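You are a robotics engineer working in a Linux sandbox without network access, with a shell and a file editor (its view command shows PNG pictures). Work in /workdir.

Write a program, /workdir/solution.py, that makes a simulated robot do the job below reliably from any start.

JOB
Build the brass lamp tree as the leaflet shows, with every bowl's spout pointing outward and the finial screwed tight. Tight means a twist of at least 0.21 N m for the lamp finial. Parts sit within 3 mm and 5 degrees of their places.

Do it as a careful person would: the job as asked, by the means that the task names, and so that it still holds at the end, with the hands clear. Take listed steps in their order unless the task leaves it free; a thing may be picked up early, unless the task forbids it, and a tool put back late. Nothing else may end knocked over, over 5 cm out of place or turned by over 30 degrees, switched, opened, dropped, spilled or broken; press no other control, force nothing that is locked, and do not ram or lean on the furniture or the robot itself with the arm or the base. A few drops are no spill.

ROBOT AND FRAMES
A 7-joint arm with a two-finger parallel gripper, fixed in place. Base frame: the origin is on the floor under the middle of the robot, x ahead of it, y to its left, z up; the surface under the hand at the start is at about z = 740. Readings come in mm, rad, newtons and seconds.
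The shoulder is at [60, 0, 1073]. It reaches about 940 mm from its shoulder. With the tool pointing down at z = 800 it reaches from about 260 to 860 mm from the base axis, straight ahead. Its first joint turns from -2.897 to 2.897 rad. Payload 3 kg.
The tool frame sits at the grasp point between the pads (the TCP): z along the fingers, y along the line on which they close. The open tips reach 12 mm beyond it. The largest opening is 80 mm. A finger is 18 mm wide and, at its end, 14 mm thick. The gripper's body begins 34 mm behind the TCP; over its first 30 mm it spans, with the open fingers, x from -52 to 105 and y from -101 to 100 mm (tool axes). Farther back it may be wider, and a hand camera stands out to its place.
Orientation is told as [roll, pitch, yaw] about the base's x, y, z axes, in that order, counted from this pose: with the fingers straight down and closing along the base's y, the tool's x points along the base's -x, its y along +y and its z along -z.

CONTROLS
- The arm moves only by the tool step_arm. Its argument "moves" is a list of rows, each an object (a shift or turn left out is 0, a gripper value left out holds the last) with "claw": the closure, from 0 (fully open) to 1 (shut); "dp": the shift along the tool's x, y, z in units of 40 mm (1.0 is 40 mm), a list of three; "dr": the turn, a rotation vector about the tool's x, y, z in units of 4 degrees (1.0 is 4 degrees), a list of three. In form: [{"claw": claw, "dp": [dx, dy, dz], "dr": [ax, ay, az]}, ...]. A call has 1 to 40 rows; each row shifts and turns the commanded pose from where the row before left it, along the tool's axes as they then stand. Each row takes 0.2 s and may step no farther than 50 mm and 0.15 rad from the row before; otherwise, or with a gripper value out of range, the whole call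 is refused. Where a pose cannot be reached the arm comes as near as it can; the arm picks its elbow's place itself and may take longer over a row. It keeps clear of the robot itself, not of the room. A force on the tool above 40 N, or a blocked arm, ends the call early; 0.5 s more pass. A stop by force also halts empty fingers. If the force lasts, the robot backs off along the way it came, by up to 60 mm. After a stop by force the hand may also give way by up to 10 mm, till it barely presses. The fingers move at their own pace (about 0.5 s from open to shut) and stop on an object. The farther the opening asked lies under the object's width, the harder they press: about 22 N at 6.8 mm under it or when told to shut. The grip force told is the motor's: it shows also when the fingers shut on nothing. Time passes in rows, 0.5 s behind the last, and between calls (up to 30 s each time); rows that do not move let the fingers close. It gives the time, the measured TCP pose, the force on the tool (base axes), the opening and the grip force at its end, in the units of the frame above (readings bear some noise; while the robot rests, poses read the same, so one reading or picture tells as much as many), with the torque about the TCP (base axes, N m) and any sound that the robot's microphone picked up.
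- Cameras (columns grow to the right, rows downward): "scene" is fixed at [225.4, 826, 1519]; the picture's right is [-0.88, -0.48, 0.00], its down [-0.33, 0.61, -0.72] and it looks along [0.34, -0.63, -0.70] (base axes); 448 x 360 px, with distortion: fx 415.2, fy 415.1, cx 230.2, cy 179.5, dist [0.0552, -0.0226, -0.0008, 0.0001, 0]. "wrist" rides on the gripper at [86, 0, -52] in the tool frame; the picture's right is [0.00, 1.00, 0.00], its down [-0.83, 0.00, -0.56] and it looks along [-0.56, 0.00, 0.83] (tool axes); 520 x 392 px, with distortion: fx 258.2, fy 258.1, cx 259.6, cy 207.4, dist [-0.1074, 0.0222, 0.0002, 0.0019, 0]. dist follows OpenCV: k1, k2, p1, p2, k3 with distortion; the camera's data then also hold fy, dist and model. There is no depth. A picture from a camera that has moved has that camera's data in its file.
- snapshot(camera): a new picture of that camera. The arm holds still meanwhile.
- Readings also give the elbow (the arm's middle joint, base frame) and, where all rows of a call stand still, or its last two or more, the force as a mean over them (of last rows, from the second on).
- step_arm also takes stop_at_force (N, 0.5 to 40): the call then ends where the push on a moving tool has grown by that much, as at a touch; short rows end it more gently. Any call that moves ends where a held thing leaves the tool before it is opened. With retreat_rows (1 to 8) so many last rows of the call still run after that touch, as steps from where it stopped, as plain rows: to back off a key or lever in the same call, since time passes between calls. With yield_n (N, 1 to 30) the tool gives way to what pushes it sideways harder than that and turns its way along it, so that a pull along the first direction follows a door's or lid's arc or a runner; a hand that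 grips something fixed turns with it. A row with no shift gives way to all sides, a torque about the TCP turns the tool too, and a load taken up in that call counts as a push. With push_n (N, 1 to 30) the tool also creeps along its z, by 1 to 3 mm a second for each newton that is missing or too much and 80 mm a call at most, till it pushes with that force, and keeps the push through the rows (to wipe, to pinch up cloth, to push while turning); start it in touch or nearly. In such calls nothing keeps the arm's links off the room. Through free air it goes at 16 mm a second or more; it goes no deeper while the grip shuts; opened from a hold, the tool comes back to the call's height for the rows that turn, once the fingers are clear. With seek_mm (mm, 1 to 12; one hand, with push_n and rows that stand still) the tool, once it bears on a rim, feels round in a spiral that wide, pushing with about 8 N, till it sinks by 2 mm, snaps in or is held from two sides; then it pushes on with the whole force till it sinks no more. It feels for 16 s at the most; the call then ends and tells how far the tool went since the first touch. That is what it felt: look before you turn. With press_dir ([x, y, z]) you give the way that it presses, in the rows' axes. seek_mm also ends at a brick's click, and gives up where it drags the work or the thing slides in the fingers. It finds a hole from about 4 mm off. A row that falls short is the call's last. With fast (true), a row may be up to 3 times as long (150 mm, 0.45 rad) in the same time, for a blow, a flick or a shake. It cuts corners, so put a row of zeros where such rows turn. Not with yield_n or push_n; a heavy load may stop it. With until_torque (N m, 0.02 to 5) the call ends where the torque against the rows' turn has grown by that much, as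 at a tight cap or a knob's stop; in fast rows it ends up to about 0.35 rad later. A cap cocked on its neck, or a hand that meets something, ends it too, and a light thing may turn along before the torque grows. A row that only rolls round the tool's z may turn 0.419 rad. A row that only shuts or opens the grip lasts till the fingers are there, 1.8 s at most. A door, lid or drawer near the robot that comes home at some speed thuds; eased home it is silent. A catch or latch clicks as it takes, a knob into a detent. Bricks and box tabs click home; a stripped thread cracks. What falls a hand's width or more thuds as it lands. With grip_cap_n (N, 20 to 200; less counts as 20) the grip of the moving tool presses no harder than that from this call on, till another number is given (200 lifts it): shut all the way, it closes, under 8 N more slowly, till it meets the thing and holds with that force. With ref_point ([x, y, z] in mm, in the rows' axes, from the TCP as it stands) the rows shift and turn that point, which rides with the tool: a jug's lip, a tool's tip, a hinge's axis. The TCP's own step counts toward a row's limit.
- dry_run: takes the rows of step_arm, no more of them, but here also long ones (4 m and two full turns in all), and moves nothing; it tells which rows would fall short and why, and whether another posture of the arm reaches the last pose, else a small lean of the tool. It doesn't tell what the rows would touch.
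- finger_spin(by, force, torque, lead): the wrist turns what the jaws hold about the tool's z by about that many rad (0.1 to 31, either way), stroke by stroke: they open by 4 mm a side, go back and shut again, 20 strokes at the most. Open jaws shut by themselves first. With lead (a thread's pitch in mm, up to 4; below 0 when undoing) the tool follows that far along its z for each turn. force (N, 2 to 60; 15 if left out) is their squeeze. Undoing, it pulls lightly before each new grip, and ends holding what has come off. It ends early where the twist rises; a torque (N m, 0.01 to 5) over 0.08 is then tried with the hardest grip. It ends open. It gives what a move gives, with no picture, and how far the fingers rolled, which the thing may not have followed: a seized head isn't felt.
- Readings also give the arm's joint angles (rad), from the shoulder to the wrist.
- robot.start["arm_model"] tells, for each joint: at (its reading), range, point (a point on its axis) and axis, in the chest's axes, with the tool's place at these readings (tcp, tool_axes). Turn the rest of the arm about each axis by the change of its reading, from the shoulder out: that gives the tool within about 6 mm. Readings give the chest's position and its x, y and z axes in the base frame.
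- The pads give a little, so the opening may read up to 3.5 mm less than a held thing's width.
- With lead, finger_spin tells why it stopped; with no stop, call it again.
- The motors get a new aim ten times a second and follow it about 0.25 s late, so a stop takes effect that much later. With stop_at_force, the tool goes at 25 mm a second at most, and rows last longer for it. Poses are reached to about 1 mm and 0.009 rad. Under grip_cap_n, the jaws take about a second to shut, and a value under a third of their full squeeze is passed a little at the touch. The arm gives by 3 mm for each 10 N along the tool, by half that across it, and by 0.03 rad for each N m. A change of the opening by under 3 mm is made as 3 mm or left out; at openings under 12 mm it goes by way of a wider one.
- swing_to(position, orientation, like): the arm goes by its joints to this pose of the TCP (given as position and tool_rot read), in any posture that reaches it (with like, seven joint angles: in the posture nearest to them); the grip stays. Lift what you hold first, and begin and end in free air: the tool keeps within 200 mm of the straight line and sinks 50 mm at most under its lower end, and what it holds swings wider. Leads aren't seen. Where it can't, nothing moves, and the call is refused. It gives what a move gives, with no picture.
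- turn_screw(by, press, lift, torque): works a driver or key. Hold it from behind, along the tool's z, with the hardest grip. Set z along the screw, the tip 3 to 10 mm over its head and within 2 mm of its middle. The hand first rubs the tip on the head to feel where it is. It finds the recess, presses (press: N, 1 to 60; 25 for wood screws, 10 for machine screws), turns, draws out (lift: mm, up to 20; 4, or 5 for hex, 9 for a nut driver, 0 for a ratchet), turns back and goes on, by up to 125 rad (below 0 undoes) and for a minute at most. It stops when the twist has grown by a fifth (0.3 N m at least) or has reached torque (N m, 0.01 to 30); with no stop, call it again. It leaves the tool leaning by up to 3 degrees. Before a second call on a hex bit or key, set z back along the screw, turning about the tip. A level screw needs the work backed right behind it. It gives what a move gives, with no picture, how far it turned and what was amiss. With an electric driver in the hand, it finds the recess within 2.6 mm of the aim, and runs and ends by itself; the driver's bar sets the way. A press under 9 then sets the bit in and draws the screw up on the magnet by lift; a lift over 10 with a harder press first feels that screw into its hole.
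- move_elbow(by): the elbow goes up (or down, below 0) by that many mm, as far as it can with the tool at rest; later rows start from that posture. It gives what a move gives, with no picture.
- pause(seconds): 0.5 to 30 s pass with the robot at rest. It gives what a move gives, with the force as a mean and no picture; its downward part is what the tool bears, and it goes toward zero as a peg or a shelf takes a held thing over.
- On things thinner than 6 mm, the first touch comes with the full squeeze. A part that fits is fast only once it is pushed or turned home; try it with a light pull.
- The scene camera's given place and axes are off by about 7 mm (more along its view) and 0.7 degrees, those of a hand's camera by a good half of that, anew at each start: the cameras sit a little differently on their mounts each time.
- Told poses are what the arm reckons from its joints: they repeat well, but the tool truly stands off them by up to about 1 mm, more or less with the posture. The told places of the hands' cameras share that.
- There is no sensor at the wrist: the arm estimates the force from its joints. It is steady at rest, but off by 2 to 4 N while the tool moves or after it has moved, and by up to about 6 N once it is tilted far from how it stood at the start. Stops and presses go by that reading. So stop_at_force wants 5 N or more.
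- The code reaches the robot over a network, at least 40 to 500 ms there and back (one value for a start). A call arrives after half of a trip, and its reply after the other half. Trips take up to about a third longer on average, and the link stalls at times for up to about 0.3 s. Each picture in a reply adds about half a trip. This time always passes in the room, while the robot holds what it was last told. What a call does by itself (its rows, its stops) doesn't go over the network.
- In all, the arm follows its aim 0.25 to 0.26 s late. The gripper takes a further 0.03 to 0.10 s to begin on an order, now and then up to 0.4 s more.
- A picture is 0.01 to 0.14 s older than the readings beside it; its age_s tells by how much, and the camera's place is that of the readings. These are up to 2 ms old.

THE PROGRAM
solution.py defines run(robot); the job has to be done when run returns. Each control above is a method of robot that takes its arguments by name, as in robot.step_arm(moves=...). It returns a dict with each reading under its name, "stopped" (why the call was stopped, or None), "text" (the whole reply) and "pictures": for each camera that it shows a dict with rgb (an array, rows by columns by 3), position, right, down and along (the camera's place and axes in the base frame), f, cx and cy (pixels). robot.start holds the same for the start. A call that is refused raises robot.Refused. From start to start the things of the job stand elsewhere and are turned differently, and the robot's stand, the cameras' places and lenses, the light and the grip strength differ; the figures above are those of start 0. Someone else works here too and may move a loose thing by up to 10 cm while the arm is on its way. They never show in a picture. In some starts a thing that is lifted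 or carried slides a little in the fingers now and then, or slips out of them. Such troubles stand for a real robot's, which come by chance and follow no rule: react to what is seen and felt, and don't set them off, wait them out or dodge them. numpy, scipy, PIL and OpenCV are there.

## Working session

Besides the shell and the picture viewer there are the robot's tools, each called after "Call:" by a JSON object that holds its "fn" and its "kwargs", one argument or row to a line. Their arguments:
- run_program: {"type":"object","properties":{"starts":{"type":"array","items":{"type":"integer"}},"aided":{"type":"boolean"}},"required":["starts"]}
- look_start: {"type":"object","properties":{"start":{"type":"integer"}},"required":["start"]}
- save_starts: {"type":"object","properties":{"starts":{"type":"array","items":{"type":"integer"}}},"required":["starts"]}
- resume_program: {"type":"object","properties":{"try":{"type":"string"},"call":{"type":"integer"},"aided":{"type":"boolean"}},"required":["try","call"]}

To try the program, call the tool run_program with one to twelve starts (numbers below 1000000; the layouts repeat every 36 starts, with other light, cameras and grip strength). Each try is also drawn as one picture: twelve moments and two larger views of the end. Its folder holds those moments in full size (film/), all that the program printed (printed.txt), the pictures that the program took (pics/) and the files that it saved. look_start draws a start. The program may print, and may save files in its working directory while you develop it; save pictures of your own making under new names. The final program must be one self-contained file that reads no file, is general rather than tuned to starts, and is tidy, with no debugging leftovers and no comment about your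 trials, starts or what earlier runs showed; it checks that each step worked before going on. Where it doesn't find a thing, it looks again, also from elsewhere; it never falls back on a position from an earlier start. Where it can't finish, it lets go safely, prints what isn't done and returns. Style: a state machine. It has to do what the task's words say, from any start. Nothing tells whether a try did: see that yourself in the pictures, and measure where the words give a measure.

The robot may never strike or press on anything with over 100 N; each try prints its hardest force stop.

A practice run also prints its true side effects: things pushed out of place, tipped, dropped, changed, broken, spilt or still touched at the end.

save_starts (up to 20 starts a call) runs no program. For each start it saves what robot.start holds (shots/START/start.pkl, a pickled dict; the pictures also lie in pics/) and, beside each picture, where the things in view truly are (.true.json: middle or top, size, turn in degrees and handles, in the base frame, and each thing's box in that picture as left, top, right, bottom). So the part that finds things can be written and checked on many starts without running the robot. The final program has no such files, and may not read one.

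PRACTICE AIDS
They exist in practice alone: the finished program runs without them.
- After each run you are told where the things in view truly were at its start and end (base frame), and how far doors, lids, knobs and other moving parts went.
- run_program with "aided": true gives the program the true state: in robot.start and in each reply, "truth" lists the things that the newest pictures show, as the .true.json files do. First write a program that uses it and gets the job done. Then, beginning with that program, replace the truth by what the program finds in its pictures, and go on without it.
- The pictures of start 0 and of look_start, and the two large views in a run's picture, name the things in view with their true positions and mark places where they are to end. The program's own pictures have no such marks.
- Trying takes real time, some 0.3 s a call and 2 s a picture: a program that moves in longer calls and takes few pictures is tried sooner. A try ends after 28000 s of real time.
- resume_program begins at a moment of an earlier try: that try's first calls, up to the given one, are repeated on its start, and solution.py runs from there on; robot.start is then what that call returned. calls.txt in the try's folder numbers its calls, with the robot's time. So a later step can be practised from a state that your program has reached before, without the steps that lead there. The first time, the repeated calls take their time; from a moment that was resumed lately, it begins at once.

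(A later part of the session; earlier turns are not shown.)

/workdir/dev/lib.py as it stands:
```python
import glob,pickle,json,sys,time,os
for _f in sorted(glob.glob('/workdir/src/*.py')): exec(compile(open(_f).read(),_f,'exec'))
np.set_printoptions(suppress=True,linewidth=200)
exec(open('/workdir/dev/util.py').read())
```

```bash
cd /workdir; cat src/*.py > solution.py; python -c "import solution; print('ok')"; wc -l solution.py; awk 'length>120' solution.py | wc -l; diff /tmp/final_034.py solution.py | head -300
```

```text
ok
2383 solution.py
0
92a93
> FOOT_RADIUS = 73.1
164c165,166
<     base = [lathe((73.1, 7.3), (73.1, 8.3), (55, 16), (19, 48), count=48), lathe((10, 52), (19, 74), (11, 84)),
---
>     base = [lathe((FOOT_RADIUS, 7.3), (FOOT_RADIUS, 8.3), (55, 16), (19, 48), count=48),
>             lathe((10, 52), (19, 74), (11, 84)),
1004c1006,1008
<         return np.maximum(self.ground(spots, -reach) - sunk, self.table), self.ground(spots, reach / 3)
---
>         on_foot = np.linalg.norm((spots - self.foot.middle)[..., :2], axis=-1) < FOOT_RADIUS + reach / 3
>         return (np.maximum(self.ground(spots, -reach) - sunk, self.table),
>                 np.maximum(self.ground(spots, reach / 3), self.table + 16 * on_foot))
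1120c1124,1125
<     score, foot = chart.match((tints['brass'] - tints['cloth'] - tints['wood']) * on_table, [(circle(73, 0), 1)])
---
>     brass = (tints['brass'] - tints['cloth'] - tints['wood']) * on_table
>     score, foot = chart.match(brass, [(circle(FOOT_RADIUS, 0), 1)])
1187c1192,1193
<     """Spots with metal that no known thing accounts for, each with the kinds of part that it may be."""
---
>     """Spots with metal that no known thing accounts for, each with the kinds of part that it may be.
>     A cross that lies partly on the foot shows only faintly; such a spot comes last."""
1193c1199
<     crosses = [kind for kind in kinds if isinstance(kind, Cross)]
---
>     crosses, found, faint = [kind for kind in kinds if isinstance(kind, Cross)], [], []
1197,1199c1203,1207
<         if score > 0.22 and all(np.linalg.norm(frame[:3, 3] - spot) > 25 for spot in searched):
<             return [(frame[:3, 3], crosses + [kind for kind in kinds if kind.metal == 'brass' and kind not in crosses])]
<     found = []
---
>         if score > 0.08 and all(np.linalg.norm(frame[:3, 3] - spot) > 25 for spot in searched):
>             suspects = crosses + [kind for kind in kinds if kind.metal == 'brass' and kind not in crosses]
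>             if score > 0.22:
>                 return [(frame[:3, 3], suspects)]
>             faint.append((frame[:3, 3], suspects))
1209c1217
<     return found
---
>     return found or faint
1293c1301,1302
<         if value > 0.7 * most and len(rivals) < 4 and all(kind.turned_by(guess, frame) > 30 * DEG for frame in rivals):
---
>         likely = value > 0.7 * most or isinstance(kind, Cross) and not rivals   # a tilted cross matches no rest well
>         if likely and len(rivals) < 4 and all(kind.turned_by(guess, frame) > 30 * DEG for frame in rivals):
1321a1331
>     guesses += [guess @ spin(roll * DEG) for roll in range(-25, 26, 5) if isinstance(kind, Cross)]
1535a1546,1556
>     def back_off(self):
>         """While the hand is too near to things to find a way up, takes short steps by feel to where there is room."""
>         points = np.vstack([obstacle.points for obstacle in self.scene.obstacles()])
>         steps = 12 * unit(np.array([level(side * DEG) + EZ * up for up in (9, 1, 0) for side in range(0, 360, 30)]))
>         for _ in range(5):
>             if self.held or self.raised(self.arm.aim, self.arm.angles, self.scene.table + ROD_TOP + 80):
>                 break
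>             tools = sweep([self.arm.aim] * len(steps), steps, 1e4)[:, -1]
>             lack = np.maximum(12 - box_distance(into(tools, points), hand_boxes(self.arm.width)), 0)
>             self.arm.line(tools[(lack ** 3).sum(1).argmin()], step=4, stop_at_force=10)
> 
1537a1559
>         self.back_off()
1546c1568,1569
<         """Lowers the held part until it touches: on a free spot if it can, with the hand leaning as at 'taken'."""
---
>         """Lowers the held part until it touches, with the hand leaning as at the pose 'taken': on a free spot,
>         or else where it was taken."""
1552a1576
>         tools = []
1555c1579,1581
<             path = sweep([lowest(spot, turn(EZ * about) @ taken[:3, :3])], 70 * EZ)
---
>             tools.append(lowest(spot, turn(EZ * about) @ taken[:3, :3]))
>         for tool in [*tools, shifted(taken, 5 * EZ)]:
>             path = sweep([tool], 70 * EZ)
1928d1953
<         self.arm.grip(WIDEST)
1933a1959
>                 self.arm.grip(WIDEST)
```

Call:
{"fn": "run_program", "kwargs": {
  "starts": [384,361,365,370,373,378,381,387,391,394,399,404]
}}

```text
start 384: the program ran to its end; ended at 1602 s after 793 calls; force stops 0; side effects: none; picture: runs/036_start384/film.png
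truly, at the start (base frame, mm): lamp tree foot middle [627.0, 83.0, 842.0], turned 50.0 degrees; brass lamp bowl middle [562.0, 417.0, 759.0], turned -104.0 degrees; brass lamp bowl middle [366.0, 427.0, 753.0], turned -113.0 degrees; brass lamp bowl middle [561.0, 531.0, 751.0], turned 109.0 degrees; brass lamp bowl middle [421.0, 242.0, 753.0], turned 137.0 degrees; copper lamp bowl middle [418.0, -78.0, 753.0], turned 164.0 degrees; copper lamp bowl middle [466.0, -260.0, 753.0], turned 121.0 degrees; copper lamp bowl middle [509.0, -101.0, 750.0], turned 157.0 degrees; copper lamp bowl middle [460.0, -371.0, 753.0], turned 169.0 degrees; wide lamp cross middle [729.0, 449.0, 769.0], turned -166.0 degrees; lamp stem middle [708.0, -68.0, 765.0], turned 142.0 degrees; narrow lamp cross middle [718.0, -395.0, 763.0], turned 153.0 degrees; lamp finial middle [795.0, 133.0, 754.0], turned -77.0 degrees; copper bowl board middle [661.0, -241.0, 748.0], turned -88.0 degrees
truly, at the end (base frame, mm): lamp tree foot middle [627.0, 83.0, 842.0], turned 50.0 degrees; brass lamp bowl middle [698.0, 25.0, 845.0], turned 49.0 degrees; brass lamp bowl middle [569.0, 12.0, 845.0], turned -40.0 degrees; brass lamp bowl middle [686.0, 154.0, 846.0], turned 140.0 degrees; brass lamp bowl middle [557.0, 142.0, 846.0], turned -129.0 degrees; copper lamp bowl middle [418.0, -78.0, 753.0], turned 164.0 degrees; copper lamp bowl middle [466.0, -260.0, 753.0], turned 121.0 degrees; copper lamp bowl middle [359.0, -214.0, 753.0], turned -170.0 degrees; copper lamp bowl middle [460.0, -371.0, 753.0], turned 169.0 degrees; wide lamp cross middle [628.0, 83.0, 843.0], turned 51.0 degrees; lamp stem middle [727.0, 56.0, 756.0], turned -115.0 degrees; narrow lamp cross middle [718.0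, -395.0, 763.0], turned 153.0 degrees; lamp finial middle [368.0, 121.0, 755.0], turned 111.0 degrees; lamp tree leaflet middle [947.0, 16.0, 873.0], turned -93.0 degrees; brass bowl board middle [656.0, 380.0, 748.0], turned -90.0 degrees; copper bowl board middle [661.0, -241.0, 748.0], turned -88.0 degrees
Not finished: gave up getting on after "there is no free way for the arm".
Not mounted: 1 x stem, 1 x narrow cross, 4 x copper bowl, 1 x finial
The finial is not screwed tight.

start 361: the program ran to its end; ended at 1879 s after 890 calls; force stops 0; side effects: none; picture: runs/036_start361/film.png
truly, at the start (base frame, mm): lamp tree foot middle [614.0, 33.0, 842.0], turned 84.0 degrees; brass lamp bowl middle [465.0, 521.0, 749.0], turned 159.0 degrees; brass lamp bowl middle [519.0, 329.0, 759.0], turned 85.0 degrees; brass lamp bowl middle [396.0, 375.0, 753.0], turned 145.0 degrees; brass lamp bowl middle [456.0, 242.0, 754.0], turned 83.0 degrees; copper lamp bowl middle [475.0, -77.0, 749.0], turned -165.0 degrees; copper lamp bowl middle [345.0, -327.0, 753.0], turned -114.0 degrees; copper lamp bowl middle [321.0, -163.0, 753.0], turned -151.0 degrees; copper lamp bowl middle [535.0, -394.0, 751.0], turned 111.0 degrees; wide lamp cross middle [715.0, 413.0, 769.0], turned -2.0 degrees; lamp stem middle [763.0, -55.0, 756.0], turned -37.0 degrees; narrow lamp cross middle [755.0, -307.0, 766.0], turned -64.0 degrees; lamp finial middle [652.0, -47.0, 752.0], turned -51.0 degrees; brass bowl board middle [605.0, 365.0, 748.0], turned -90.0 degrees
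truly, at the end (base frame, mm): lamp tree foot middle [614.0, 32.0, 842.0], turned 82.0 degrees; brass lamp bowl middle [625.0, 124.0, 845.0], turned 174.0 degrees; brass lamp bowl middle [602.0, -59.0, 845.0], turned -7.0 degrees; brass lamp bowl middle [522.0, 44.0, 845.0], turned -98.0 degrees; brass lamp bowl middle [705.0, 21.0, 845.0], turned 83.0 degrees; copper lamp bowl middle [664.0, 71.0, 921.0], turned 128.0 degrees; copper lamp bowl middle [563.0, -6.0, 921.0], turned -52.0 degrees; copper lamp bowl middle [576.0, 83.0, 921.0], turned -142.0 degrees; copper lamp bowl middle [652.0, -18.0, 921.0], turned 38.0 degrees; wide lamp cross middle [614.0, 32.0, 843.0], turned -97.0 degrees; lamp stem middle [614.0, 32.0, 881.0], turned 60.0 degrees; narrow lamp cross middle [614.0, 32.0, 918.0], turned 127.0 degrees; lamp finial middle [614.0, 32.0, 956.0], turned -122.0 degrees
The lamp tree is built, and its finial is tight.

start 365: the program ran to its end; ended at 1250 s after 592 calls; force stops 0; side effects: none; picture: runs/036_start365/film.png
truly, at the start (base frame, mm): lamp tree foot middle [631.0, -347.0, 842.0], turned 42.0 degrees; brass lamp bowl middle [858.0, -77.0, 759.0], turned -149.0 degrees; brass lamp bowl middle [664.0, -132.0, 753.0], turned 63.0 degrees; brass lamp bowl middle [736.0, 70.0, 753.0], turned -32.0 degrees; brass lamp bowl middle [796.0, 25.0, 753.0], turned -81.0 degrees; copper lamp bowl middle [441.0, -364.0, 753.0], turned 2.0 degrees; copper lamp bowl middle [319.0, -384.0, 753.0], turned -137.0 degrees; copper lamp bowl middle [279.0, -428.0, 753.0], turned 52.0 degrees; copper lamp bowl middle [260.0, -516.0, 753.0], turned 73.0 degrees; wide lamp cross middle [919.0, -219.0, 769.0], turned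 -90.0 degrees; lamp stem middle [618.0, -580.0, 781.0], turned -18.0 degrees; narrow lamp cross middle [482.0, -704.0, 768.0], turned -45.0 degrees; lamp finial middle [576.0, -452.0, 752.0], turned 55.0 degrees
truly, at the end (base frame, mm): lamp tree foot middle [631.0, -347.0, 842.0], turned 42.0 degrees; brass lamp bowl middle [700.0, -285.0, 845.0], turned 132.0 degrees; brass lamp bowl middle [692.0, -416.0, 845.0], turned 42.0 degrees; brass lamp bowl middle [563.0, -408.0, 845.0], turned -49.0 degrees; brass lamp bowl middle [570.0, -278.0, 845.0], turned -138.0 degrees; copper lamp bowl middle [628.0, -410.0, 921.0], turned -3.0 degrees; copper lamp bowl middle [568.0, -344.0, 921.0], turned -94.0 degrees; copper lamp bowl middle [695.0, -350.0, 921.0], turned 88.0 degrees; copper lamp bowl middle [635.0, -284.0, 921.0], turned 177.0 degrees; wide lamp cross middle [631.0, -347.0, 843.0], turned 132.0 degrees; lamp stem middle [632.0, -347.0, 881.0], turned 67.0 degrees; narrow lamp cross middle [632.0, -347.0, 918.0], turned 177.0 degrees; lamp finial middle [631.0, -347.0, 956.0], turned 143.0 degrees
The lamp tree is built, and its finial is tight.

start 370: the program ran to its end; ended at 1486 s after 715 calls; force stops 0; side effects: none; picture: runs/036_start370/film.png
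truly, at the start (base frame, mm): lamp tree foot middle [612.0, -6.0, 842.0], turned -180.0 degrees; brass lamp bowl middle [483.0, 495.0, 749.0], turned 163.0 degrees; brass lamp bowl middle [465.0, 110.0, 753.0], turned 107.0 degrees; brass lamp bowl middle [402.0, 361.0, 753.0], turned -134.0 degrees; brass lamp bowl middle [418.0, 249.0, 753.0], turned 65.0 degrees; copper lamp bowl middle [512.0, -177.0, 759.0], turned -82.0 degrees; copper lamp bowl middle [450.0, -188.0, 748.0], turned -125.0 degrees; copper lamp bowl middle [450.0, -299.0, 748.0], turned -178.0 degrees; copper lamp bowl middle [385.0, -133.0, 753.0], turned 37.0 degrees; wide lamp cross middle [657.0, 333.0, 769.0], turned -1.0 degrees; lamp stem middle [688.0, -152.0, 781.0], turned 163.0 degrees; narrow lamp cross middle [587.0, -308.0, 768.0], turned -89.0 degrees; lamp finial middle [748.0, -85.0, 754.0], turned -84.0 degrees; brass bowl board middle [605.0, 315.0, 748.0], turned -90.0 degrees
truly, at the end (base frame, mm): lamp tree foot middle [612.0, -6.0, 842.0], turned 180.0 degrees; brass lamp bowl middle [612.0, 87.0, 845.0], turned -179.0 degrees; brass lamp bowl middle [704.0, -6.0, 845.0], turned 89.0 degrees; brass lamp bowl middle [520.0, -5.0, 845.0], turned -91.0 degrees; brass lamp bowl middle [612.0, -97.0, 845.0], turned 1.0 degrees; copper lamp bowl middle [567.0, -50.0, 921.0], turned -45.0 degrees; copper lamp bowl middle [657.0, -51.0, 921.0], turned 45.0 degrees; copper lamp bowl middle [568.0, 39.0, 921.0], turned -136.0 degrees; copper lamp bowl middle [657.0, 39.0, 921.0], turned 135.0 degrees; wide lamp cross middle [612.0, -5.0, 843.0], turned 180.0 degrees; lamp stem middle [612.0, -6.0, 881.0], turned -137.0 degrees; narrow lamp cross middle [612.0, -6.0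, 918.0], turned -45.0 degrees; lamp finial middle [612.0, -6.0, 956.0], turned -33.0 degrees; brass bowl board middle [605.0, 315.0, 748.0], turned -90.0 degrees
The lamp tree is built, and its finial is tight.

start 373: the program ran to its end; ended at 1214 s after 512 calls; force stops 0; side effects: none; picture: runs/036_start373/film.png
truly, at the start (base frame, mm): lamp tree foot middle [608.0, 64.0, 842.0], turned 23.0 degrees; brass lamp bowl middle [519.0, 380.0, 759.0], turned -102.0 degrees; brass lamp bowl middle [444.0, 359.0, 753.0], turned -85.0 degrees; brass lamp bowl middle [355.0, 395.0, 753.0], turned 47.0 degrees; brass lamp bowl middle [524.0, 234.0, 759.0], turned -67.0 degrees; copper lamp bowl middle [408.0, -138.0, 753.0], turned 121.0 degrees; copper lamp bowl middle [350.0, -260.0, 753.0], turned 5.0 degrees; copper lamp bowl middle [536.0, -78.0, 753.0], turned -93.0 degrees; copper lamp bowl middle [284.0, -166.0, 753.0], turned -160.0 degrees; wide lamp cross middle [708.0, 402.0, 769.0], turned -89.0 degrees; lamp stem middle [774.0, -144.0, 756.0], turned 92.0 degrees; narrow lamp cross middle [743.0, -287.0, 768.0], turned 100.0 degrees; lamp finial middle [593.0, -135.0, 768.0], turned -114.0 degrees; brass bowl board middle [614.0, 346.0, 748.0], turned -88.0 degrees
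truly, at the end (base frame, mm): lamp tree foot middle [608.0, 63.0, 842.0], turned 23.0 degrees; brass lamp bowl middle [523.0, 27.0, 845.0], turned -67.0 degrees; brass lamp bowl middle [571.0, 148.0, 845.0], turned -156.0 degrees; brass lamp bowl middle [644.0, -21.0, 845.0], turned 23.0 degrees; brass lamp bowl middle [693.0, 99.0, 845.0], turned 112.0 degrees; copper lamp bowl middle [583.0, 5.0, 921.0], turned -22.0 degrees; copper lamp bowl middle [666.0, 39.0, 921.0], turned 68.0 degrees; copper lamp bowl middle [632.0, 122.0, 921.0], turned 159.0 degrees; copper lamp bowl middle [549.0, 88.0, 921.0], turned -112.0 degrees; wide lamp cross middle [608.0, 63.0, 843.0], turned 113.0 degrees; lamp stem middle [608.0, 63.0, 881.0], turned 101.0 degrees; narrow lamp cross middle [608.0, 64.0, 918.0], turned -23.0 degrees; lamp finial middle [608.0, 63.0, 956.0], turned -56.0 degrees
The lamp tree is built, and its finial is tight.

start 378: the program ran to its end; ended at 1508 s after 749 calls; force stops 0; side effects: none; picture: runs/036_start378/film.png
truly, at the start (base frame, mm): lamp tree foot middle [745.0, 106.0, 842.0], turned -30.0 degrees; brass lamp bowl middle [619.0, 412.0, 759.0], turned -103.0 degrees; brass lamp bowl middle [482.0, 322.0, 753.0], turned -176.0 degrees; brass lamp bowl middle [441.0, 422.0, 753.0], turned 148.0 degrees; brass lamp bowl middle [621.0, 266.0, 759.0], turned -68.0 degrees; copper lamp bowl middle [627.0, -134.0, 759.0], turned -85.0 degrees; copper lamp bowl middle [470.0, -346.0, 753.0], turned 90.0 degrees; copper lamp bowl middle [513.0, -106.0, 753.0], turned 110.0 degrees; copper lamp bowl middle [511.0, -272.0, 753.0], turned -155.0 degrees; wide lamp cross middle [811.0, 434.0, 769.0], turned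 -59.0 degrees; lamp stem middle [714.0, -87.0, 765.0], turned -131.0 degrees; narrow lamp cross middle [858.0, -342.0, 766.0], turned -97.0 degrees; lamp finial middle [814.0, -47.0, 754.0], turned -71.0 degrees; copper bowl board middle [714.0, -247.0, 748.0], turned -93.0 degrees
truly, at the end (base frame, mm): lamp tree foot middle [745.0, 106.0, 842.0], turned -31.0 degrees; brass lamp bowl middle [667.0, 154.0, 845.0], turned -121.0 degrees; brass lamp bowl middle [825.0, 59.0, 845.0], turned 60.0 degrees; brass lamp bowl middle [793.0, 185.0, 845.0], turned 150.0 degrees; brass lamp bowl middle [699.0, 27.0, 845.0], turned -31.0 degrees; copper lamp bowl middle [684.0, 91.0, 921.0], turned -75.0 degrees; copper lamp bowl middle [807.0, 122.0, 921.0], turned 104.0 degrees; copper lamp bowl middle [730.0, 168.0, 921.0], turned -165.0 degrees; copper lamp bowl middle [761.0, 45.0, 921.0], turned 15.0 degrees; wide lamp cross middle [746.0, 106.0, 843.0], turned 59.0 degrees; lamp stem middle [746.0, 107.0, 881.0], turned -160.0 degrees; narrow lamp cross middle [745.0, 106.0, 918.0], turned -166.0 degrees; lamp finial middle [745.0, 106.0, 956.0], turned -84.0 degrees
The lamp tree is built, and its finial is tight.

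start 381: the program ran to its end; ended at 1596 s after 695 calls; force stops 0; side effects: none; picture: runs/036_start381/film.png
truly, at the start (base frame, mm): lamp tree foot middle [660.0, 32.0, 842.0], turned 158.0 degrees; brass lamp bowl middle [451.0, 392.0, 753.0], turned 122.0 degrees; brass lamp bowl middle [569.0, 279.0, 759.0], turned 85.0 degrees; brass lamp bowl middle [437.0, 266.0, 753.0], turned -50.0 degrees; brass lamp bowl middle [505.0, 170.0, 749.0], turned -11.0 degrees; copper lamp bowl middle [465.0, -195.0, 753.0], turned -88.0 degrees; copper lamp bowl middle [354.0, -177.0, 753.0], turned 171.0 degrees; copper lamp bowl middle [562.0, -248.0, 759.0], turned -104.0 degrees; copper lamp bowl middle [390.0, -291.0, 753.0], turned -133.0 degrees; wide lamp cross middle [722.0, 381.0, 769.0], turned -1.0 degrees; lamp stem middle [653.0, -81.0, 756.0], turned 1.0 degrees; narrow lamp cross middle [707.0, -286.0, 768.0], turned -85.0 degrees; lamp finial middle [798.0, -168.0, 770.0], turned -34.0 degrees; copper bowl board middle [655.0, -285.0, 748.0], turned -90.0 degrees
truly, at the end (base frame, mm): lamp tree foot middle [660.0, 32.0, 842.0], turned 158.0 degrees; brass lamp bowl middle [746.0, -1.0, 845.0], turned 69.0 degrees; brass lamp bowl middle [693.0, 118.0, 845.0], turned 159.0 degrees; brass lamp bowl middle [574.0, 66.0, 845.0], turned -112.0 degrees; brass lamp bowl middle [627.0, -53.0, 845.0], turned -22.0 degrees; copper lamp bowl middle [686.0, -26.0, 921.0], turned 24.0 degrees; copper lamp bowl middle [718.0, 57.0, 921.0], turned 113.0 degrees; copper lamp bowl middle [634.0, 90.0, 921.0], turned -157.0 degrees; copper lamp bowl middle [602.0, 6.0, 921.0], turned -66.0 degrees; wide lamp cross middle [660.0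, 32.0, 843.0], turned 69.0 degrees; lamp stem middle [660.0, 33.0, 881.0], turned -123.0 degrees; narrow lamp cross middle [660.0, 32.0, 918.0], turned -156.0 degrees; lamp finial middle [660.0, 32.0, 956.0], turned -69.0 degrees
The lamp tree is built, and its finial is tight.

start 387: the program ran to its end; ended at 1301 s after 600 calls; force stops 0; side effects: none; picture: runs/036_start387/film.png
truly, at the start (base frame, mm): lamp tree foot middle [630.0, 108.0, 842.0], turned 169.0 degrees; brass lamp bowl middle [561.0, 452.0, 759.0], turned -104.0 degrees; brass lamp bowl middle [382.0, 267.0, 753.0], turned 74.0 degrees; brass lamp bowl middle [394.0, 446.0, 753.0], turned 15.0 degrees; brass lamp bowl middle [457.0, 301.0, 753.0], turned -172.0 degrees; copper lamp bowl middle [562.0, -77.0, 759.0], turned -82.0 degrees; copper lamp bowl middle [462.0, -284.0, 753.0], turned 4.0 degrees; copper lamp bowl middle [429.0, -52.0, 753.0], turned -72.0 degrees; copper lamp bowl middle [354.0, -152.0, 753.0], turned 142.0 degrees; wide lamp cross middle [705.0, 395.0, 769.0], turned -45.0 degrees; lamp stem middle [677.0, -1.0, 756.0], turned 3.0 degrees; narrow lamp cross middle [786.0, -258.0, 768.0], turned 171.0 degrees; lamp finial middle [765.0, 30.0, 752.0], turned -76.0 degrees
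truly, at the end (base frame, mm): lamp tree foot middle [630.0, 108.0, 842.0], turned 169.0 degrees; brass lamp bowl middle [612.0, 18.0, 845.0], turned -12.0 degrees; brass lamp bowl middle [720.0, 90.0, 845.0], turned 79.0 degrees; brass lamp bowl middle [540.0, 127.0, 845.0], turned -102.0 degrees; brass lamp bowl middle [648.0, 198.0, 845.0], turned 169.0 degrees; copper lamp bowl middle [594.0, 161.0, 921.0], turned -146.0 degrees; copper lamp bowl middle [577.0, 73.0, 921.0], turned -56.0 degrees; copper lamp bowl middle [665.0, 56.0, 921.0], turned 35.0 degrees; copper lamp bowl middle [683.0, 144.0, 921.0], turned 122.0 degrees; wide lamp cross middle [630.0, 108.0, 843.0], turned 79.0 degrees; lamp stem middle [630.0, 108.0, 881.0], turned 158.0 degrees; narrow lamp cross middle [630.0, 109.0, 918.0], turned -56.0 degrees; lamp finial middle [630.0, 108.0, 956.0], turned -67.0 degrees
The lamp tree is built, and its finial is tight.

start 391: the program ran to its end; ended at 1571 s after 730 calls; force stops 0; side effects: none; picture: runs/036_start391/film.png
truly, at the start (base frame, mm): lamp tree foot middle [671.0, 178.0, 842.0], turned -50.0 degrees; brass lamp bowl middle [341.0, 531.0, 753.0], turned -101.0 degrees; brass lamp bowl middle [476.0, 391.0, 753.0], turned 81.0 degrees; brass lamp bowl middle [397.0, 412.0, 753.0], turned -27.0 degrees; brass lamp bowl middle [473.0, 319.0, 753.0], turned -151.0 degrees; copper lamp bowl middle [557.0, 19.0, 751.0], turned 119.0 degrees; copper lamp bowl middle [482.0, -143.0, 753.0], turned 79.0 degrees; copper lamp bowl middle [502.0, -92.0, 748.0], turned -23.0 degrees; copper lamp bowl middle [411.0, 14.0, 753.0], turned -48.0 degrees; wide lamp cross middle [705.0, 445.0, 769.0], turned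 -45.0 degrees; lamp stem middle [679.0, 35.0, 765.0], turned 111.0 degrees; narrow lamp cross middle [806.0, -173.0, 766.0], turned 168.0 degrees; lamp finial middle [753.0, -11.0, 770.0], turned -148.0 degrees; brass bowl board middle [655.0, 465.0, 748.0], turned -90.0 degrees
truly, at the end (base frame, mm): lamp tree foot middle [671.0, 178.0, 842.0], turned -51.0 degrees; brass lamp bowl middle [742.0, 236.0, 845.0], turned 129.0 degrees; brass lamp bowl middle [729.0, 107.0, 845.0], turned 40.0 degrees; brass lamp bowl middle [599.0, 121.0, 845.0], turned -52.0 degrees; brass lamp bowl middle [613.0, 250.0, 845.0], turned -140.0 degrees; copper lamp bowl middle [678.0, 242.0, 921.0], turned 173.0 degrees; copper lamp bowl middle [734.0, 172.0, 921.0], turned 85.0 degrees; copper lamp bowl middle [608.0, 186.0, 921.0], turned -97.0 degrees; copper lamp bowl middle [664.0, 116.0, 921.0], turned -8.0 degrees; wide lamp cross middle [671.0, 178.0, 843.0], turned 129.0 degrees; lamp stem middle [671.0, 178.0, 881.0], turned -111.0 degrees; narrow lamp cross middle [671.0, 179.0, 918.0], turned 173.0 degrees; lamp finial middle [671.0, 178.0, 956.0], turned -39.0 degrees
The lamp tree is built, and its finial is tight.

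start 394: the program ran to its end; ended at 1341 s after 640 calls; force stops 0; side effects: none; picture: runs/036_start394/film.png
truly, at the start (base frame, mm): lamp tree foot middle [535.0, 193.0, 842.0], turned 72.0 degrees; brass lamp bowl middle [363.0, 315.0, 753.0], turned 84.0 degrees; brass lamp bowl middle [375.0, 500.0, 753.0], turned -90.0 degrees; brass lamp bowl middle [511.0, 573.0, 759.0], turned -82.0 degrees; brass lamp bowl middle [511.0, 356.0, 759.0], turned -69.0 degrees; copper lamp bowl middle [514.0, 22.0, 753.0], turned -108.0 degrees; copper lamp bowl middle [415.0, -222.0, 753.0], turned 169.0 degrees; copper lamp bowl middle [408.0, 21.0, 753.0], turned 101.0 degrees; copper lamp bowl middle [373.0, -59.0, 753.0], turned 132.0 degrees; wide lamp cross middle [655.0, 445.0, 769.0], turned -45.0 degrees; lamp stem middle [579.0, 71.0, 756.0], turned 175.0 degrees; narrow lamp cross middle [645.0, -247.0, 768.0], turned -86.0 degrees; lamp finial middle [740.0, 91.0, 754.0], turned -91.0 degrees
truly, at the end (base frame, mm): lamp tree foot middle [535.0, 193.0, 842.0], turned 72.0 degrees; brass lamp bowl middle [506.0, 106.0, 845.0], turned -19.0 degrees; brass lamp bowl middle [564.0, 280.0, 845.0], turned 161.0 degrees; brass lamp bowl middle [448.0, 222.0, 845.0], turned -109.0 degrees; brass lamp bowl middle [622.0, 164.0, 845.0], turned 72.0 degrees; copper lamp bowl middle [478.0, 165.0, 921.0], turned -64.0 degrees; copper lamp bowl middle [591.0, 221.0, 921.0], turned 118.0 degrees; copper lamp bowl middle [507.0, 250.0, 921.0], turned -153.0 degrees; copper lamp bowl middle [563.0, 136.0, 921.0], turned 28.0 degrees; wide lamp cross middle [535.0, 193.0, 843.0], turned 71.0 degrees; lamp stem middle [535.0, 192.0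, 881.0], turned -75.0 degrees; narrow lamp cross middle [535.0, 193.0, 918.0], turned 26.0 degrees; lamp finial middle [535.0, 193.0, 956.0], turned -25.0 degrees
The lamp tree is built, and its finial is tight.

start 399: the program ran to its end; ended at 1629 s after 766 calls; force stops 0; side effects: none; picture: runs/036_start399/film.png
truly, at the start (base frame, mm): lamp tree foot middle [562.0, -8.0, 842.0], turned 20.0 degrees; brass lamp bowl middle [374.0, 254.0, 753.0], turned 65.0 degrees; brass lamp bowl middle [519.0, 279.0, 759.0], turned 85.0 degrees; brass lamp bowl middle [450.0, 407.0, 749.0], turned -170.0 degrees; brass lamp bowl middle [511.0, 205.0, 759.0], turned -69.0 degrees; copper lamp bowl middle [384.0, -136.0, 753.0], turned -170.0 degrees; copper lamp bowl middle [512.0, -394.0, 759.0], turned -69.0 degrees; copper lamp bowl middle [388.0, -278.0, 753.0], turned -64.0 degrees; copper lamp bowl middle [323.0, -314.0, 753.0], turned -20.0 degrees; wide lamp cross middle [655.0, 295.0, 769.0], turned -45.0 degrees; lamp stem middle [703.0, -128.0, 765.0], turned 62.0 degrees; narrow lamp cross middle [664.0, -433.0, 766.0], turned 71.0 degrees; lamp finial middle [738.0, 40.0, 754.0], turned -153.0 degrees; brass bowl board middle [605.0, 315.0, 748.0], turned -90.0 degrees
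truly, at the end (base frame, mm): lamp tree foot middle [562.0, -8.0, 842.0], turned 19.0 degrees; brass lamp bowl middle [592.0, -95.0, 845.0], turned 19.0 degrees; brass lamp bowl middle [649.0, 22.0, 845.0], turned 107.0 degrees; brass lamp bowl middle [475.0, -37.0, 845.0], turned -69.0 degrees; brass lamp bowl middle [532.0, 79.0, 845.0], turned -160.0 degrees; copper lamp bowl middle [504.0, 20.0, 921.0], turned -115.0 degrees; copper lamp bowl middle [534.0, -64.0, 921.0], turned -26.0 degrees; copper lamp bowl middle [619.0, -35.0, 921.0], turned 62.0 degrees; copper lamp bowl middle [589.0, 49.0, 921.0], turned 155.0 degrees; wide lamp cross middle [562.0, -8.0, 843.0], turned -161.0 degrees; lamp stem middle [561.0, -7.0, 881.0], turned 166.0 degrees; narrow lamp cross middle [561.0, -8.0, 918.0], turned -26.0 degrees; lamp finial middle [562.0, -8.0, 956.0], turned -102.0 degrees
The lamp tree is built, and its finial is tight.

start 404: the program ran to its end; ended at 1498 s after 683 calls; force stops 0; side effects: none; picture: runs/036_start404/film.png
truly, at the start (base frame, mm): lamp tree foot middle [542.0, 153.0, 842.0], turned -108.0 degrees; brass lamp bowl middle [424.0, 296.0, 753.0], turned 178.0 degrees; brass lamp bowl middle [385.0, 369.0, 753.0], turned 150.0 degrees; brass lamp bowl middle [359.0, 560.0, 753.0], turned -154.0 degrees; brass lamp bowl middle [511.0, 305.0, 759.0], turned -69.0 degrees; copper lamp bowl middle [340.0, -89.0, 753.0], turned 6.0 degrees; copper lamp bowl middle [457.0, -41.0, 748.0], turned -125.0 degrees; copper lamp bowl middle [353.0, -329.0, 753.0], turned 109.0 degrees; copper lamp bowl middle [378.0, -223.0, 753.0], turned 86.0 degrees; wide lamp cross middle [632.0, 486.0, 769.0], turned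 139.0 degrees; lamp stem middle [728.0, 61.0, 765.0], turned -176.0 degrees; narrow lamp cross middle [613.0, -301.0, 768.0], turned 59.0 degrees; lamp finial middle [738.0, -2.0, 754.0], turned -3.0 degrees
truly, at the end (base frame, mm): lamp tree foot middle [539.0, 158.0, 842.0], turned -114.0 degrees; brass lamp bowl middle [570.0, 244.0, 845.0], turned 160.0 degrees; brass lamp bowl middle [453.0, 188.0, 845.0], turned -109.0 degrees; brass lamp bowl middle [508.0, 71.0, 845.0], turned -20.0 degrees; brass lamp bowl middle [626.0, 127.0, 845.0], turned 72.0 degrees; copper lamp bowl middle [512.0, 215.0, 921.0], turned -155.0 degrees; copper lamp bowl middle [597.0, 185.0, 921.0], turned 116.0 degrees; copper lamp bowl middle [566.0, 100.0, 921.0], turned 26.0 degrees; copper lamp bowl middle [482.0, 131.0, 921.0], turned -64.0 degrees; wide lamp cross middle [539.0, 158.0, 843.0], turned -110.0 degrees; lamp stem middle [539.0, 158.0, 881.0], turned -154.0 degrees; narrow lamp cross middle [539.0, 158.0, 918.0], turned 115.0 degrees; lamp finial middle [539.0, 158.0, 956.0], turned -36.0 degrees
The lamp tree is built, and its finial is tight.
```

```bash
cd /workdir; cp solution.py /tmp/final_036.py; head -2 dev/e034.txt; cat dev/score.py; cat > dev/e036.txt <<'E'
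361|614 32 82|625 124 845 174;602 -59 845 -7;522 44 845 -98;705 21 845 83|664 71 921 128;563 -6 921 -52;576 83 921 -142;652 -18 921 38|614 32 843 -97|614 32 881 60|614 32 918 127|614 32 956 -122
E
tail -60 runs/036_start384/calls.txt | cut -c1-170
```

```text
303|609 113 74|635 202 845 163 697 88 845 73 583 25 845 -15 521 140 845 -106|579 169 921 -151 664 143 921 116 553 83 921 -61 639 58 921 31|609 113 843 74|609 113 881 -61|609 113 918 28|609 113 956 38
304|638 189 150|558 234 845 -119 593 109 845 -30 718 144 845 60 683 269 845 150|656 128 921 16 578 172 921 -74 621 250 921 -163 699 207 921 107|638 189 843 60|638 189 881 -112|638 189 918 16|638 189 956 -63
# usage: score.py FILE ; lines: start | foot x y yaw | 4 brass x y z yaw | 4 copper | wide | stem | narrow | finial
import sys,numpy as np
w=lambda a,p=360:(a+p/2)%p-p/2
for line in open(sys.argv[1]):
    if not line.strip(): continue
    s,*g=[x.split() for x in line.split('|')]; g=[np.array(x,float) for x in g]
    fx,fy,fa=g[0]; P=[];A=[]
    for bowls,r,z,off in ((g[1],91.6,845,0),(g[2],63.2,921,45)):
        ks=set()
        for x,y,zz,a in bowls.reshape(4,4):
            k=round((np.degrees(np.arctan2(y-fy,x-fx))-fa-off)/90); ks.add(k%4); d=fa+off+90*k
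            P.append(np.linalg.norm([x-fx-r*np.cos(np.radians(d)),y-fy-r*np.sin(np.radians(d)),zz-z])); A.append(abs(w(a-90-d)))
        assert len(ks)==4
    for (x,y,zz,a),z,off in zip(g[3:],(843,881,918,956),(0,None,45,None)):
        P.append(np.linalg.norm([x-fx,y-fy,zz-z]))
        if off is not None: A.append(abs(w(a-fa-off,90)))
    print(s[0],'worst %.1f mm, %.0f deg'%(max(P),max(A)),'OK' if max(P)<=3 and max(A)<=5 else 'OUT')
734 1484.9 s swing_to
735 1486.2 s pause
736 1486.6 s snapshot
737 1489.2 s swing_to
738 1490.6 s pause
739 1490.9 s snapshot
740 1493.2 s swing_to
741 1494.6 s pause
742 1494.9 s snapshot
743 1497.2 s step_arm
744 1500.3 s swing_to
745 1502.3 s step_arm
746 1502.8 s snapshot
747 1507.7 s swing_to
748 1509.1 s pause
749 1509.5 s snapshot
750 1516.0 s step_arm
751 1521.6 s step_arm
752 1524.5 s step_arm
753 1526.2 s step_arm
754 1526.6 s snapshot
755 1529.3 s swing_to
756 1530.6 s pause
757 1531.1 s snapshot
758 1534.0 s swing_to
759 1535.3 s pause
760 1535.8 s snapshot
761 1537.9 s swing_to
762 1539.3 s pause
763 1539.6 s snapshot
764 1542.4 s swing_to
765 1543.7 s pause
766 1544.2 s snapshot
767 1546.1 s swing_to
768 1547.5 s pause
769 1547.9 s snapshot
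770 1551.8 s swing_to
771 1553.2 s pause
772 1553.5 s snapshot
773 1560.4 s swing_to
774 1561.8 s pause
775 1562.2 s snapshot
776 1564.8 s swing_to
777 1566.1 s pause
778 1566.5 s snapshot
779 1569.0 s swing_to
780 1570.3 s pause
781 1570.7 s snapshot
782 1573.1 s swing_to
783 1574.5 s pause
784 1575.0 s snapshot
785 1577.3 s step_arm
786 1580.3 s swing_to
787 1582.4 s step_arm
788 1582.7 s snapshot
789 1587.6 s swing_to
790 1588.9 s pause
791 1589.3 s snapshot
792 1595.9 s step_arm
793 1601.6 s step_arm
```

View /workdir/runs/036_start384/film.png

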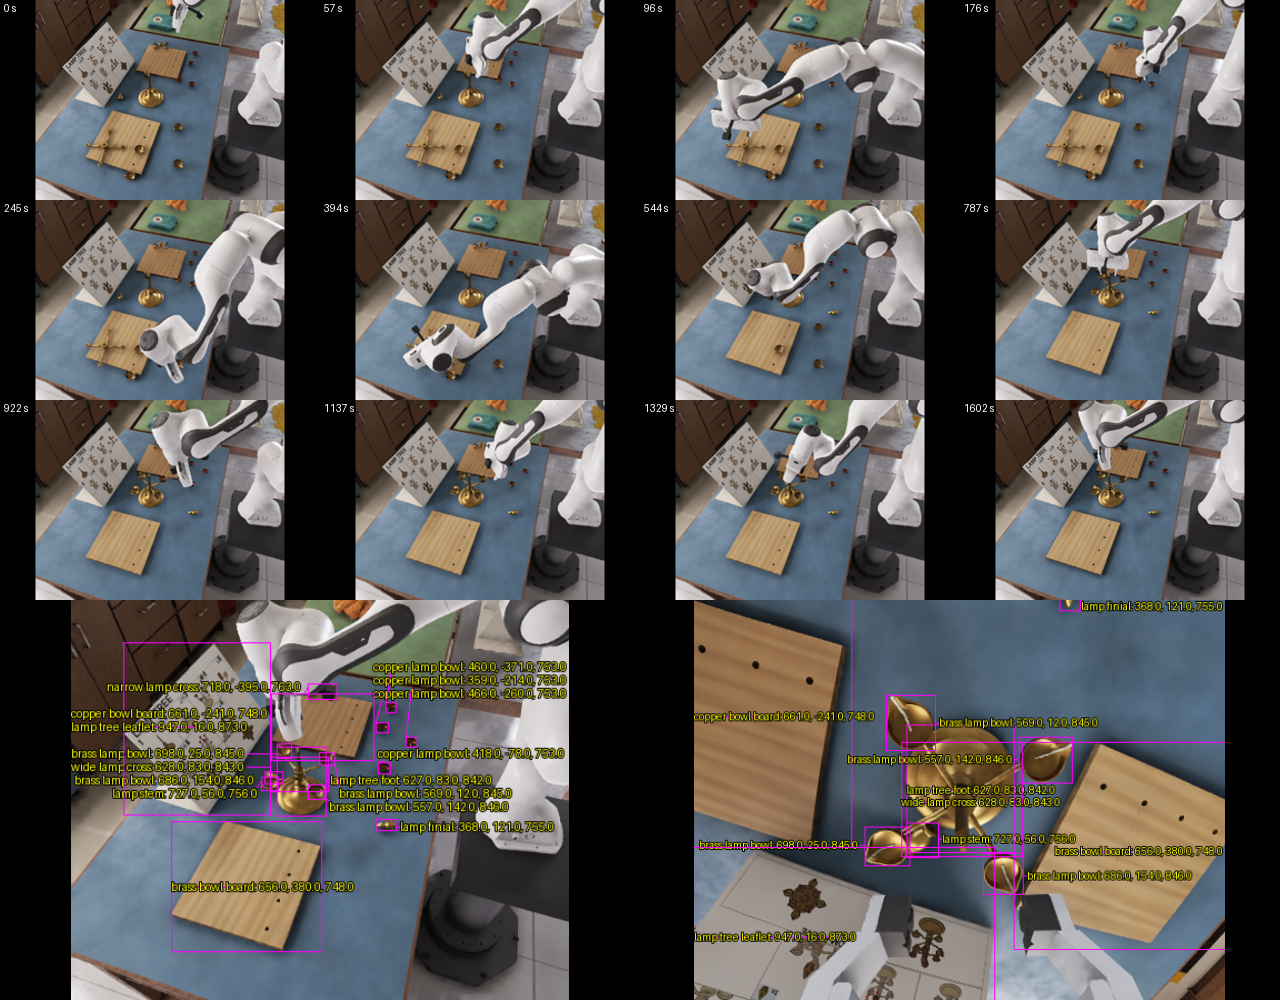

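```bash
cd /workdir; cat > dev/e036.txt <<'E'
361|614 32 82|625 124 845 174 602 -59 845 -7 522 44 845 -98 705 21 845 83|664 71 921 128 563 -6 921 -52 576 83 921 -142 652 -18 921 38|614 32 843 -97|614 32 881 60|614 32 918 127|614 32 956 -122
365|631 -347 42|700 -285 845 132 692 -416 845 42 563 -408 845 -49 570 -278 845 -138|628 -410 921 -3 568 -344 921 -94 695 -350 921 88 635 -284 921 177|631 -347 843 132|632 -347 881 67|632 -347 918 177|631 -347 956 143
370|612 -6 180|612 87 845 -179 704 -6 845 89 520 -5 845 -91 612 -97 845 1|567 -50 921 -45 657 -51 921 45 568 39 921 -136 657 39 921 135|612 -5 843 180|612 -6 881 -137|612 -6 918 -45|612 -6 956 -33
373|608 63 23|523 27 845 -67 571 148 845 -156 644 -21 845 23 693 99 845 112|583 5 921 -22 666 39 921 68 632 122 921 159 549 88 921 -112|608 63 843 113|608 63 881 101|608 64 918 -23|608 63 956 -56
378|745 106 -31|667 154 845 -121 825 59 845 60 793 185 845 150 699 27 845 -31|684 91 921 -75 807 122 921 104 730 168 921 -165 761 45 921 15|746 106 843 59|746 107 881 -160|745 106 918 -166|745 106 956 -84
381|660 32 158|746 -1 845 69 693 118 845 159 574 66 845 -112 627 -53 845 -22|686 -26 921 24 718 57 921 113 634 90 921 -157 602 6 921 -66|660 32 843 69|660 33 881 -123|660 32 918 -156|660 32 956 -69
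387|630 108 169|612 18 845 -12 720 90 845 79 540 127 845 -102 648 198 845 169|594 161 921 -146 577 73 921 -56 665 56 921 35 683 144 921 122|630 108 843 79|630 108 881 158|630 109 918 -56|630 108 956 -67
391|671 178 -51|742 236 845 129 729 107 845 40 599 121 845 -52 613 250 845 -140|678 242 921 173 734 172 921 85 608 186 921 -97 664 116 921 -8|671 178 843 129|671 178 881 -111|671 179 918 173|671 178 956 -39
394|535 193 72|506 106 845 -19 564 280 845 161 448 222 845 -109 622 164 845 72|478 165 921 -64 591 221 921 118 507 250 921 -153 563 136 921 28|535 193 843 71|535 192 881 -75|535 193 918 26|535 193 956 -25
399|562 -8 19|592 -95 845 19 649 22 845 107 475 -37 845 -69 532 79 845 -160|504 20 921 -115 534 -64 921 -26 619 -35 921 62 589 49 921 155|562 -8 843 -161|561 -7 881 166|561 -8 918 -26|562 -8 956 -102
404|539 158 -114|570 244 845 160 453 188 845 -109 508 71 845 -20 626 127 845 72|512 215 921 -155 597 185 921 116 566 100 921 26 482 131 921 -64|539 158 843 -110|539 158 881 -154|539 158 918 115|539 158 956 -36
E
python dev/score.py dev/e036.txt; ls runs/036_start384 ; awk '$2>1100 && $2<1420' runs/036_start384/calls.txt | awk '{printf "%s:%s:%s ", $1,$2,substr($4,1,4)} END{print ""}'; ls runs/036_start384/pics | wc -l; ls runs/036_start384/pics | tail -4; cat dev/q1.py
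```

```text
361 worst 2.2 mm, 2 deg OK
365 worst 1.2 mm, 1 deg OK
370 worst 1.4 mm, 1 deg OK
373 worst 1.5 mm, 1 deg OK
378 worst 1.5 mm, 1 deg OK
381 worst 1.7 mm, 1 deg OK
387 worst 1.5 mm, 2 deg OK
391 worst 1.4 mm, 2 deg OK
394 worst 1.0 mm, 1 deg OK
399 worst 1.4 mm, 2 deg OK
404 worst 7.6 mm, 6 deg OUT
calls.txt
film
film.png
pics
printed.txt
solution.py
542:1101.4:step 543:1101.8:snap 544:1104.3:swin 545:1105.7:paus 546:1106.1:snap 547:1108.8:swin 548:1110.1:paus 549:1110.6:snap 550:1113.3:swin 551:1114.7:paus 552:1115.0:snap 553:1117.2:swin 554:1118.6:paus 555:1118.9:snap 556:1120.9:swin 557:1122.3:paus 558:1122.6:snap 559:1126.1:swin 560:1127.5:paus 561:1127.9:snap 562:1137.0:swin 563:1138.3:paus 564:1138.7:snap 565:1141.3:swin 566:1142.7:paus 567:1143.1:snap 568:1145.6:swin 569:1147.0:paus 570:1147.3:snap 571:1149.8:swin 572:1151.2:paus 573:1151.5:snap 574:1154.6:step 575:1157.7:swin 576:1159.7:step 577:1160.2:snap 578:1165.1:swin 579:1166.5:paus 580:1166.8:snap 581:1176.1:step 582:1184.1:step 583:1185.8:swin 584:1187.5:step 585:1187.8:snap 586:1190.4:swin 587:1191.8:paus 588:1192.1:snap 589:1195.1:swin 590:1196.5:paus 591:1196.9:snap 592:1198.9:swin 593:1200.3:paus 594:1200.7:snap 595:1202.8:swin 596:1204.3:paus 597:1204.7:snap 598:1207.0:swin 599:1208.3:paus 600:1208.7:snap 601:1211.8:swin 602:1213.1:paus 603:1213.6:snap 604:1222.8:swin 605:1224.1:paus 606:1224.5:snap 607:1227.2:swin 608:1228.5:paus 609:1228.9:snap 610:1231.5:swin 611:1232.9:paus 612:1233.3:snap 613:1235.6:swin 614:1237.0:paus 615:1237.3:snap 616:1240.3:step 617:1243.3:swin 618:1245.4:step 619:1245.8:snap 620:1250.7:swin 621:1252.1:paus 622:1252.4:snap 623:1260.9:step 624:1267.8:step 625:1269.6:swin 626:1271.3:step 627:1271.6:snap 628:1274.2:swin 629:1275.5:paus 630:1275.8:snap 631:1278.5:swin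 632:1280.0:paus 633:1280.3:snap 634:1282.5:swin 635:1283.9:paus 636:1284.3:snap 637:1287.0:swin 638:1288.4:paus 639:1288.8:snap 640:1290.8:swin 641:1292.2:paus 642:1292.6:snap 643:1296.0:swin 644:1297.4:paus 645:1297.7:snap 646:1306.0:swin 647:1307.4:paus 648:1307.7:snap 649:1310.4:swin 650:1311.8:paus 651:1312.2:snap 652:1314.8:swin 653:1316.2:paus 654:1316.5:snap 655:1318.8:swin 656:1320.2:paus 657:1320.5:snap 658:1323.5:step 659:1326.6:swin 660:1328.6:step 661:1329.0:snap 662:1333.9:swin 663:1335.3:paus 664:1335.7:snap 665:1344.7:step 666:1352.7:step 667:1355.5:step 668:1357.3:step 669:1357.7:snap 670:1360.4:swin 671:1361.8:paus 672:1362.1:snap 673:1365.1:swin 674:1366.5:paus 675:1366.8:snap 676:1369.6:swin 677:1371.0:paus 678:1371.4:snap 679:1374.1:swin 680:1375.5:paus 681:1375.8:snap 682:1378.0:swin 683:1379.4:paus 684:1379.8:snap 685:1383.5:swin 686:1384.9:paus 687:1385.3:snap 688:1393.8:swin 689:1395.1:paus 690:1395.5:snap 691:1398.0:swin 692:1399.4:paus 693:1399.8:snap 694:1402.3:swin 695:1403.7:paus 696:1404.1:snap 697:1405.8:step 698:1407.8:swin 699:1409.9:step 700:1410.3:snap 701:1413.2:step 702:1416.3:swin 703:1418.3:step 704:1418.8:snap 
416
850_wrist.json
850_wrist.png
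853_wrist.json
853_wrist.png
from lib import *
R='/workdir/runs/034_start312/pics/'
def pic(n):
    p=json.load(open(R+'%03d_wrist.json'%n)); p={k:np.array(v) if isinstance(v,list) else v for k,v in p.items()}
    p['rgb']=cv2.imread(R+'%03d_wrist.png'%n)[:,:,::-1].copy(); return p
lens=Lens(pic(0))
def vw(n,width=80):
    p=pic(n); A=Rotation.from_matrix(np.array([p['right'],p['down'],p['along']]).T).as_matrix()
    return View(lens,p,pose(p['position'],A)@inverse(CAMERA_IN_TOOL),width)
fv=[vw(9,80),vw(7,45),vw(4,15)]
calibrate(lens,fv,reaches=(20,16,12,8,6,4,3,2,1.5))
vs=[vw(n) for n in (201,204,207)]
foot,s=fit(FOOT_SHAPE,pose((627,83,740))@spin(50*DEG),vs,(3,3,2,.05,.05,.05)); foot=calibrate(lens,fv,vs,pose(foot[:3,3])@spin(50*DEG)); print(ps(foot),s)
sc=Scene(); sc.foot=Part(FOOT,foot); sc.table=foot[2,3]
v0=vw(289,44); v1=vw(299,27.7); v=vw(305,27.7)
c,s=best_fit(WIDE.shape,[pose((730,448,756))@spin(-166*DEG+k*np.pi/2) for k in range(1)],[v0],(3,3,2,1,1,3),(10,8,6,4,3,2,1.5)); print(ps(c),s)
g,s=best_fit(WIDE.shape,[shifted(c,EZ*h) for h in (45,55,65)],[v1],(3,3,3,2,2,3),(10,8,6,4,3,2,1.5)); print(ps(g),s); grip=inverse(v1.tool)@g
f,s=find_in_fingers(WIDE,grip,v,2); print('held',ps(f),s,ts(v.tool) if 0 else ps(v.tool))
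r,s=find_rod(sc,sc.foot,[v],[(WIDE.shape,f)]); print('rod',ps(r),s,len(v.outline(rod_shape(SHOULDER),foot,v.depths([(WIDE.shape,f)]))[0]))
if __name__=='__main__': sheet([draw(v,[(WIDE.shape,f),(rod_shape(SHOULDER),foot)],S=2,crop=False),draw(v,[(rod_shape(SHOULDER),foot)],S=5,margin=50,others=[(WIDE.shape,f)])],2,(700,560))
```

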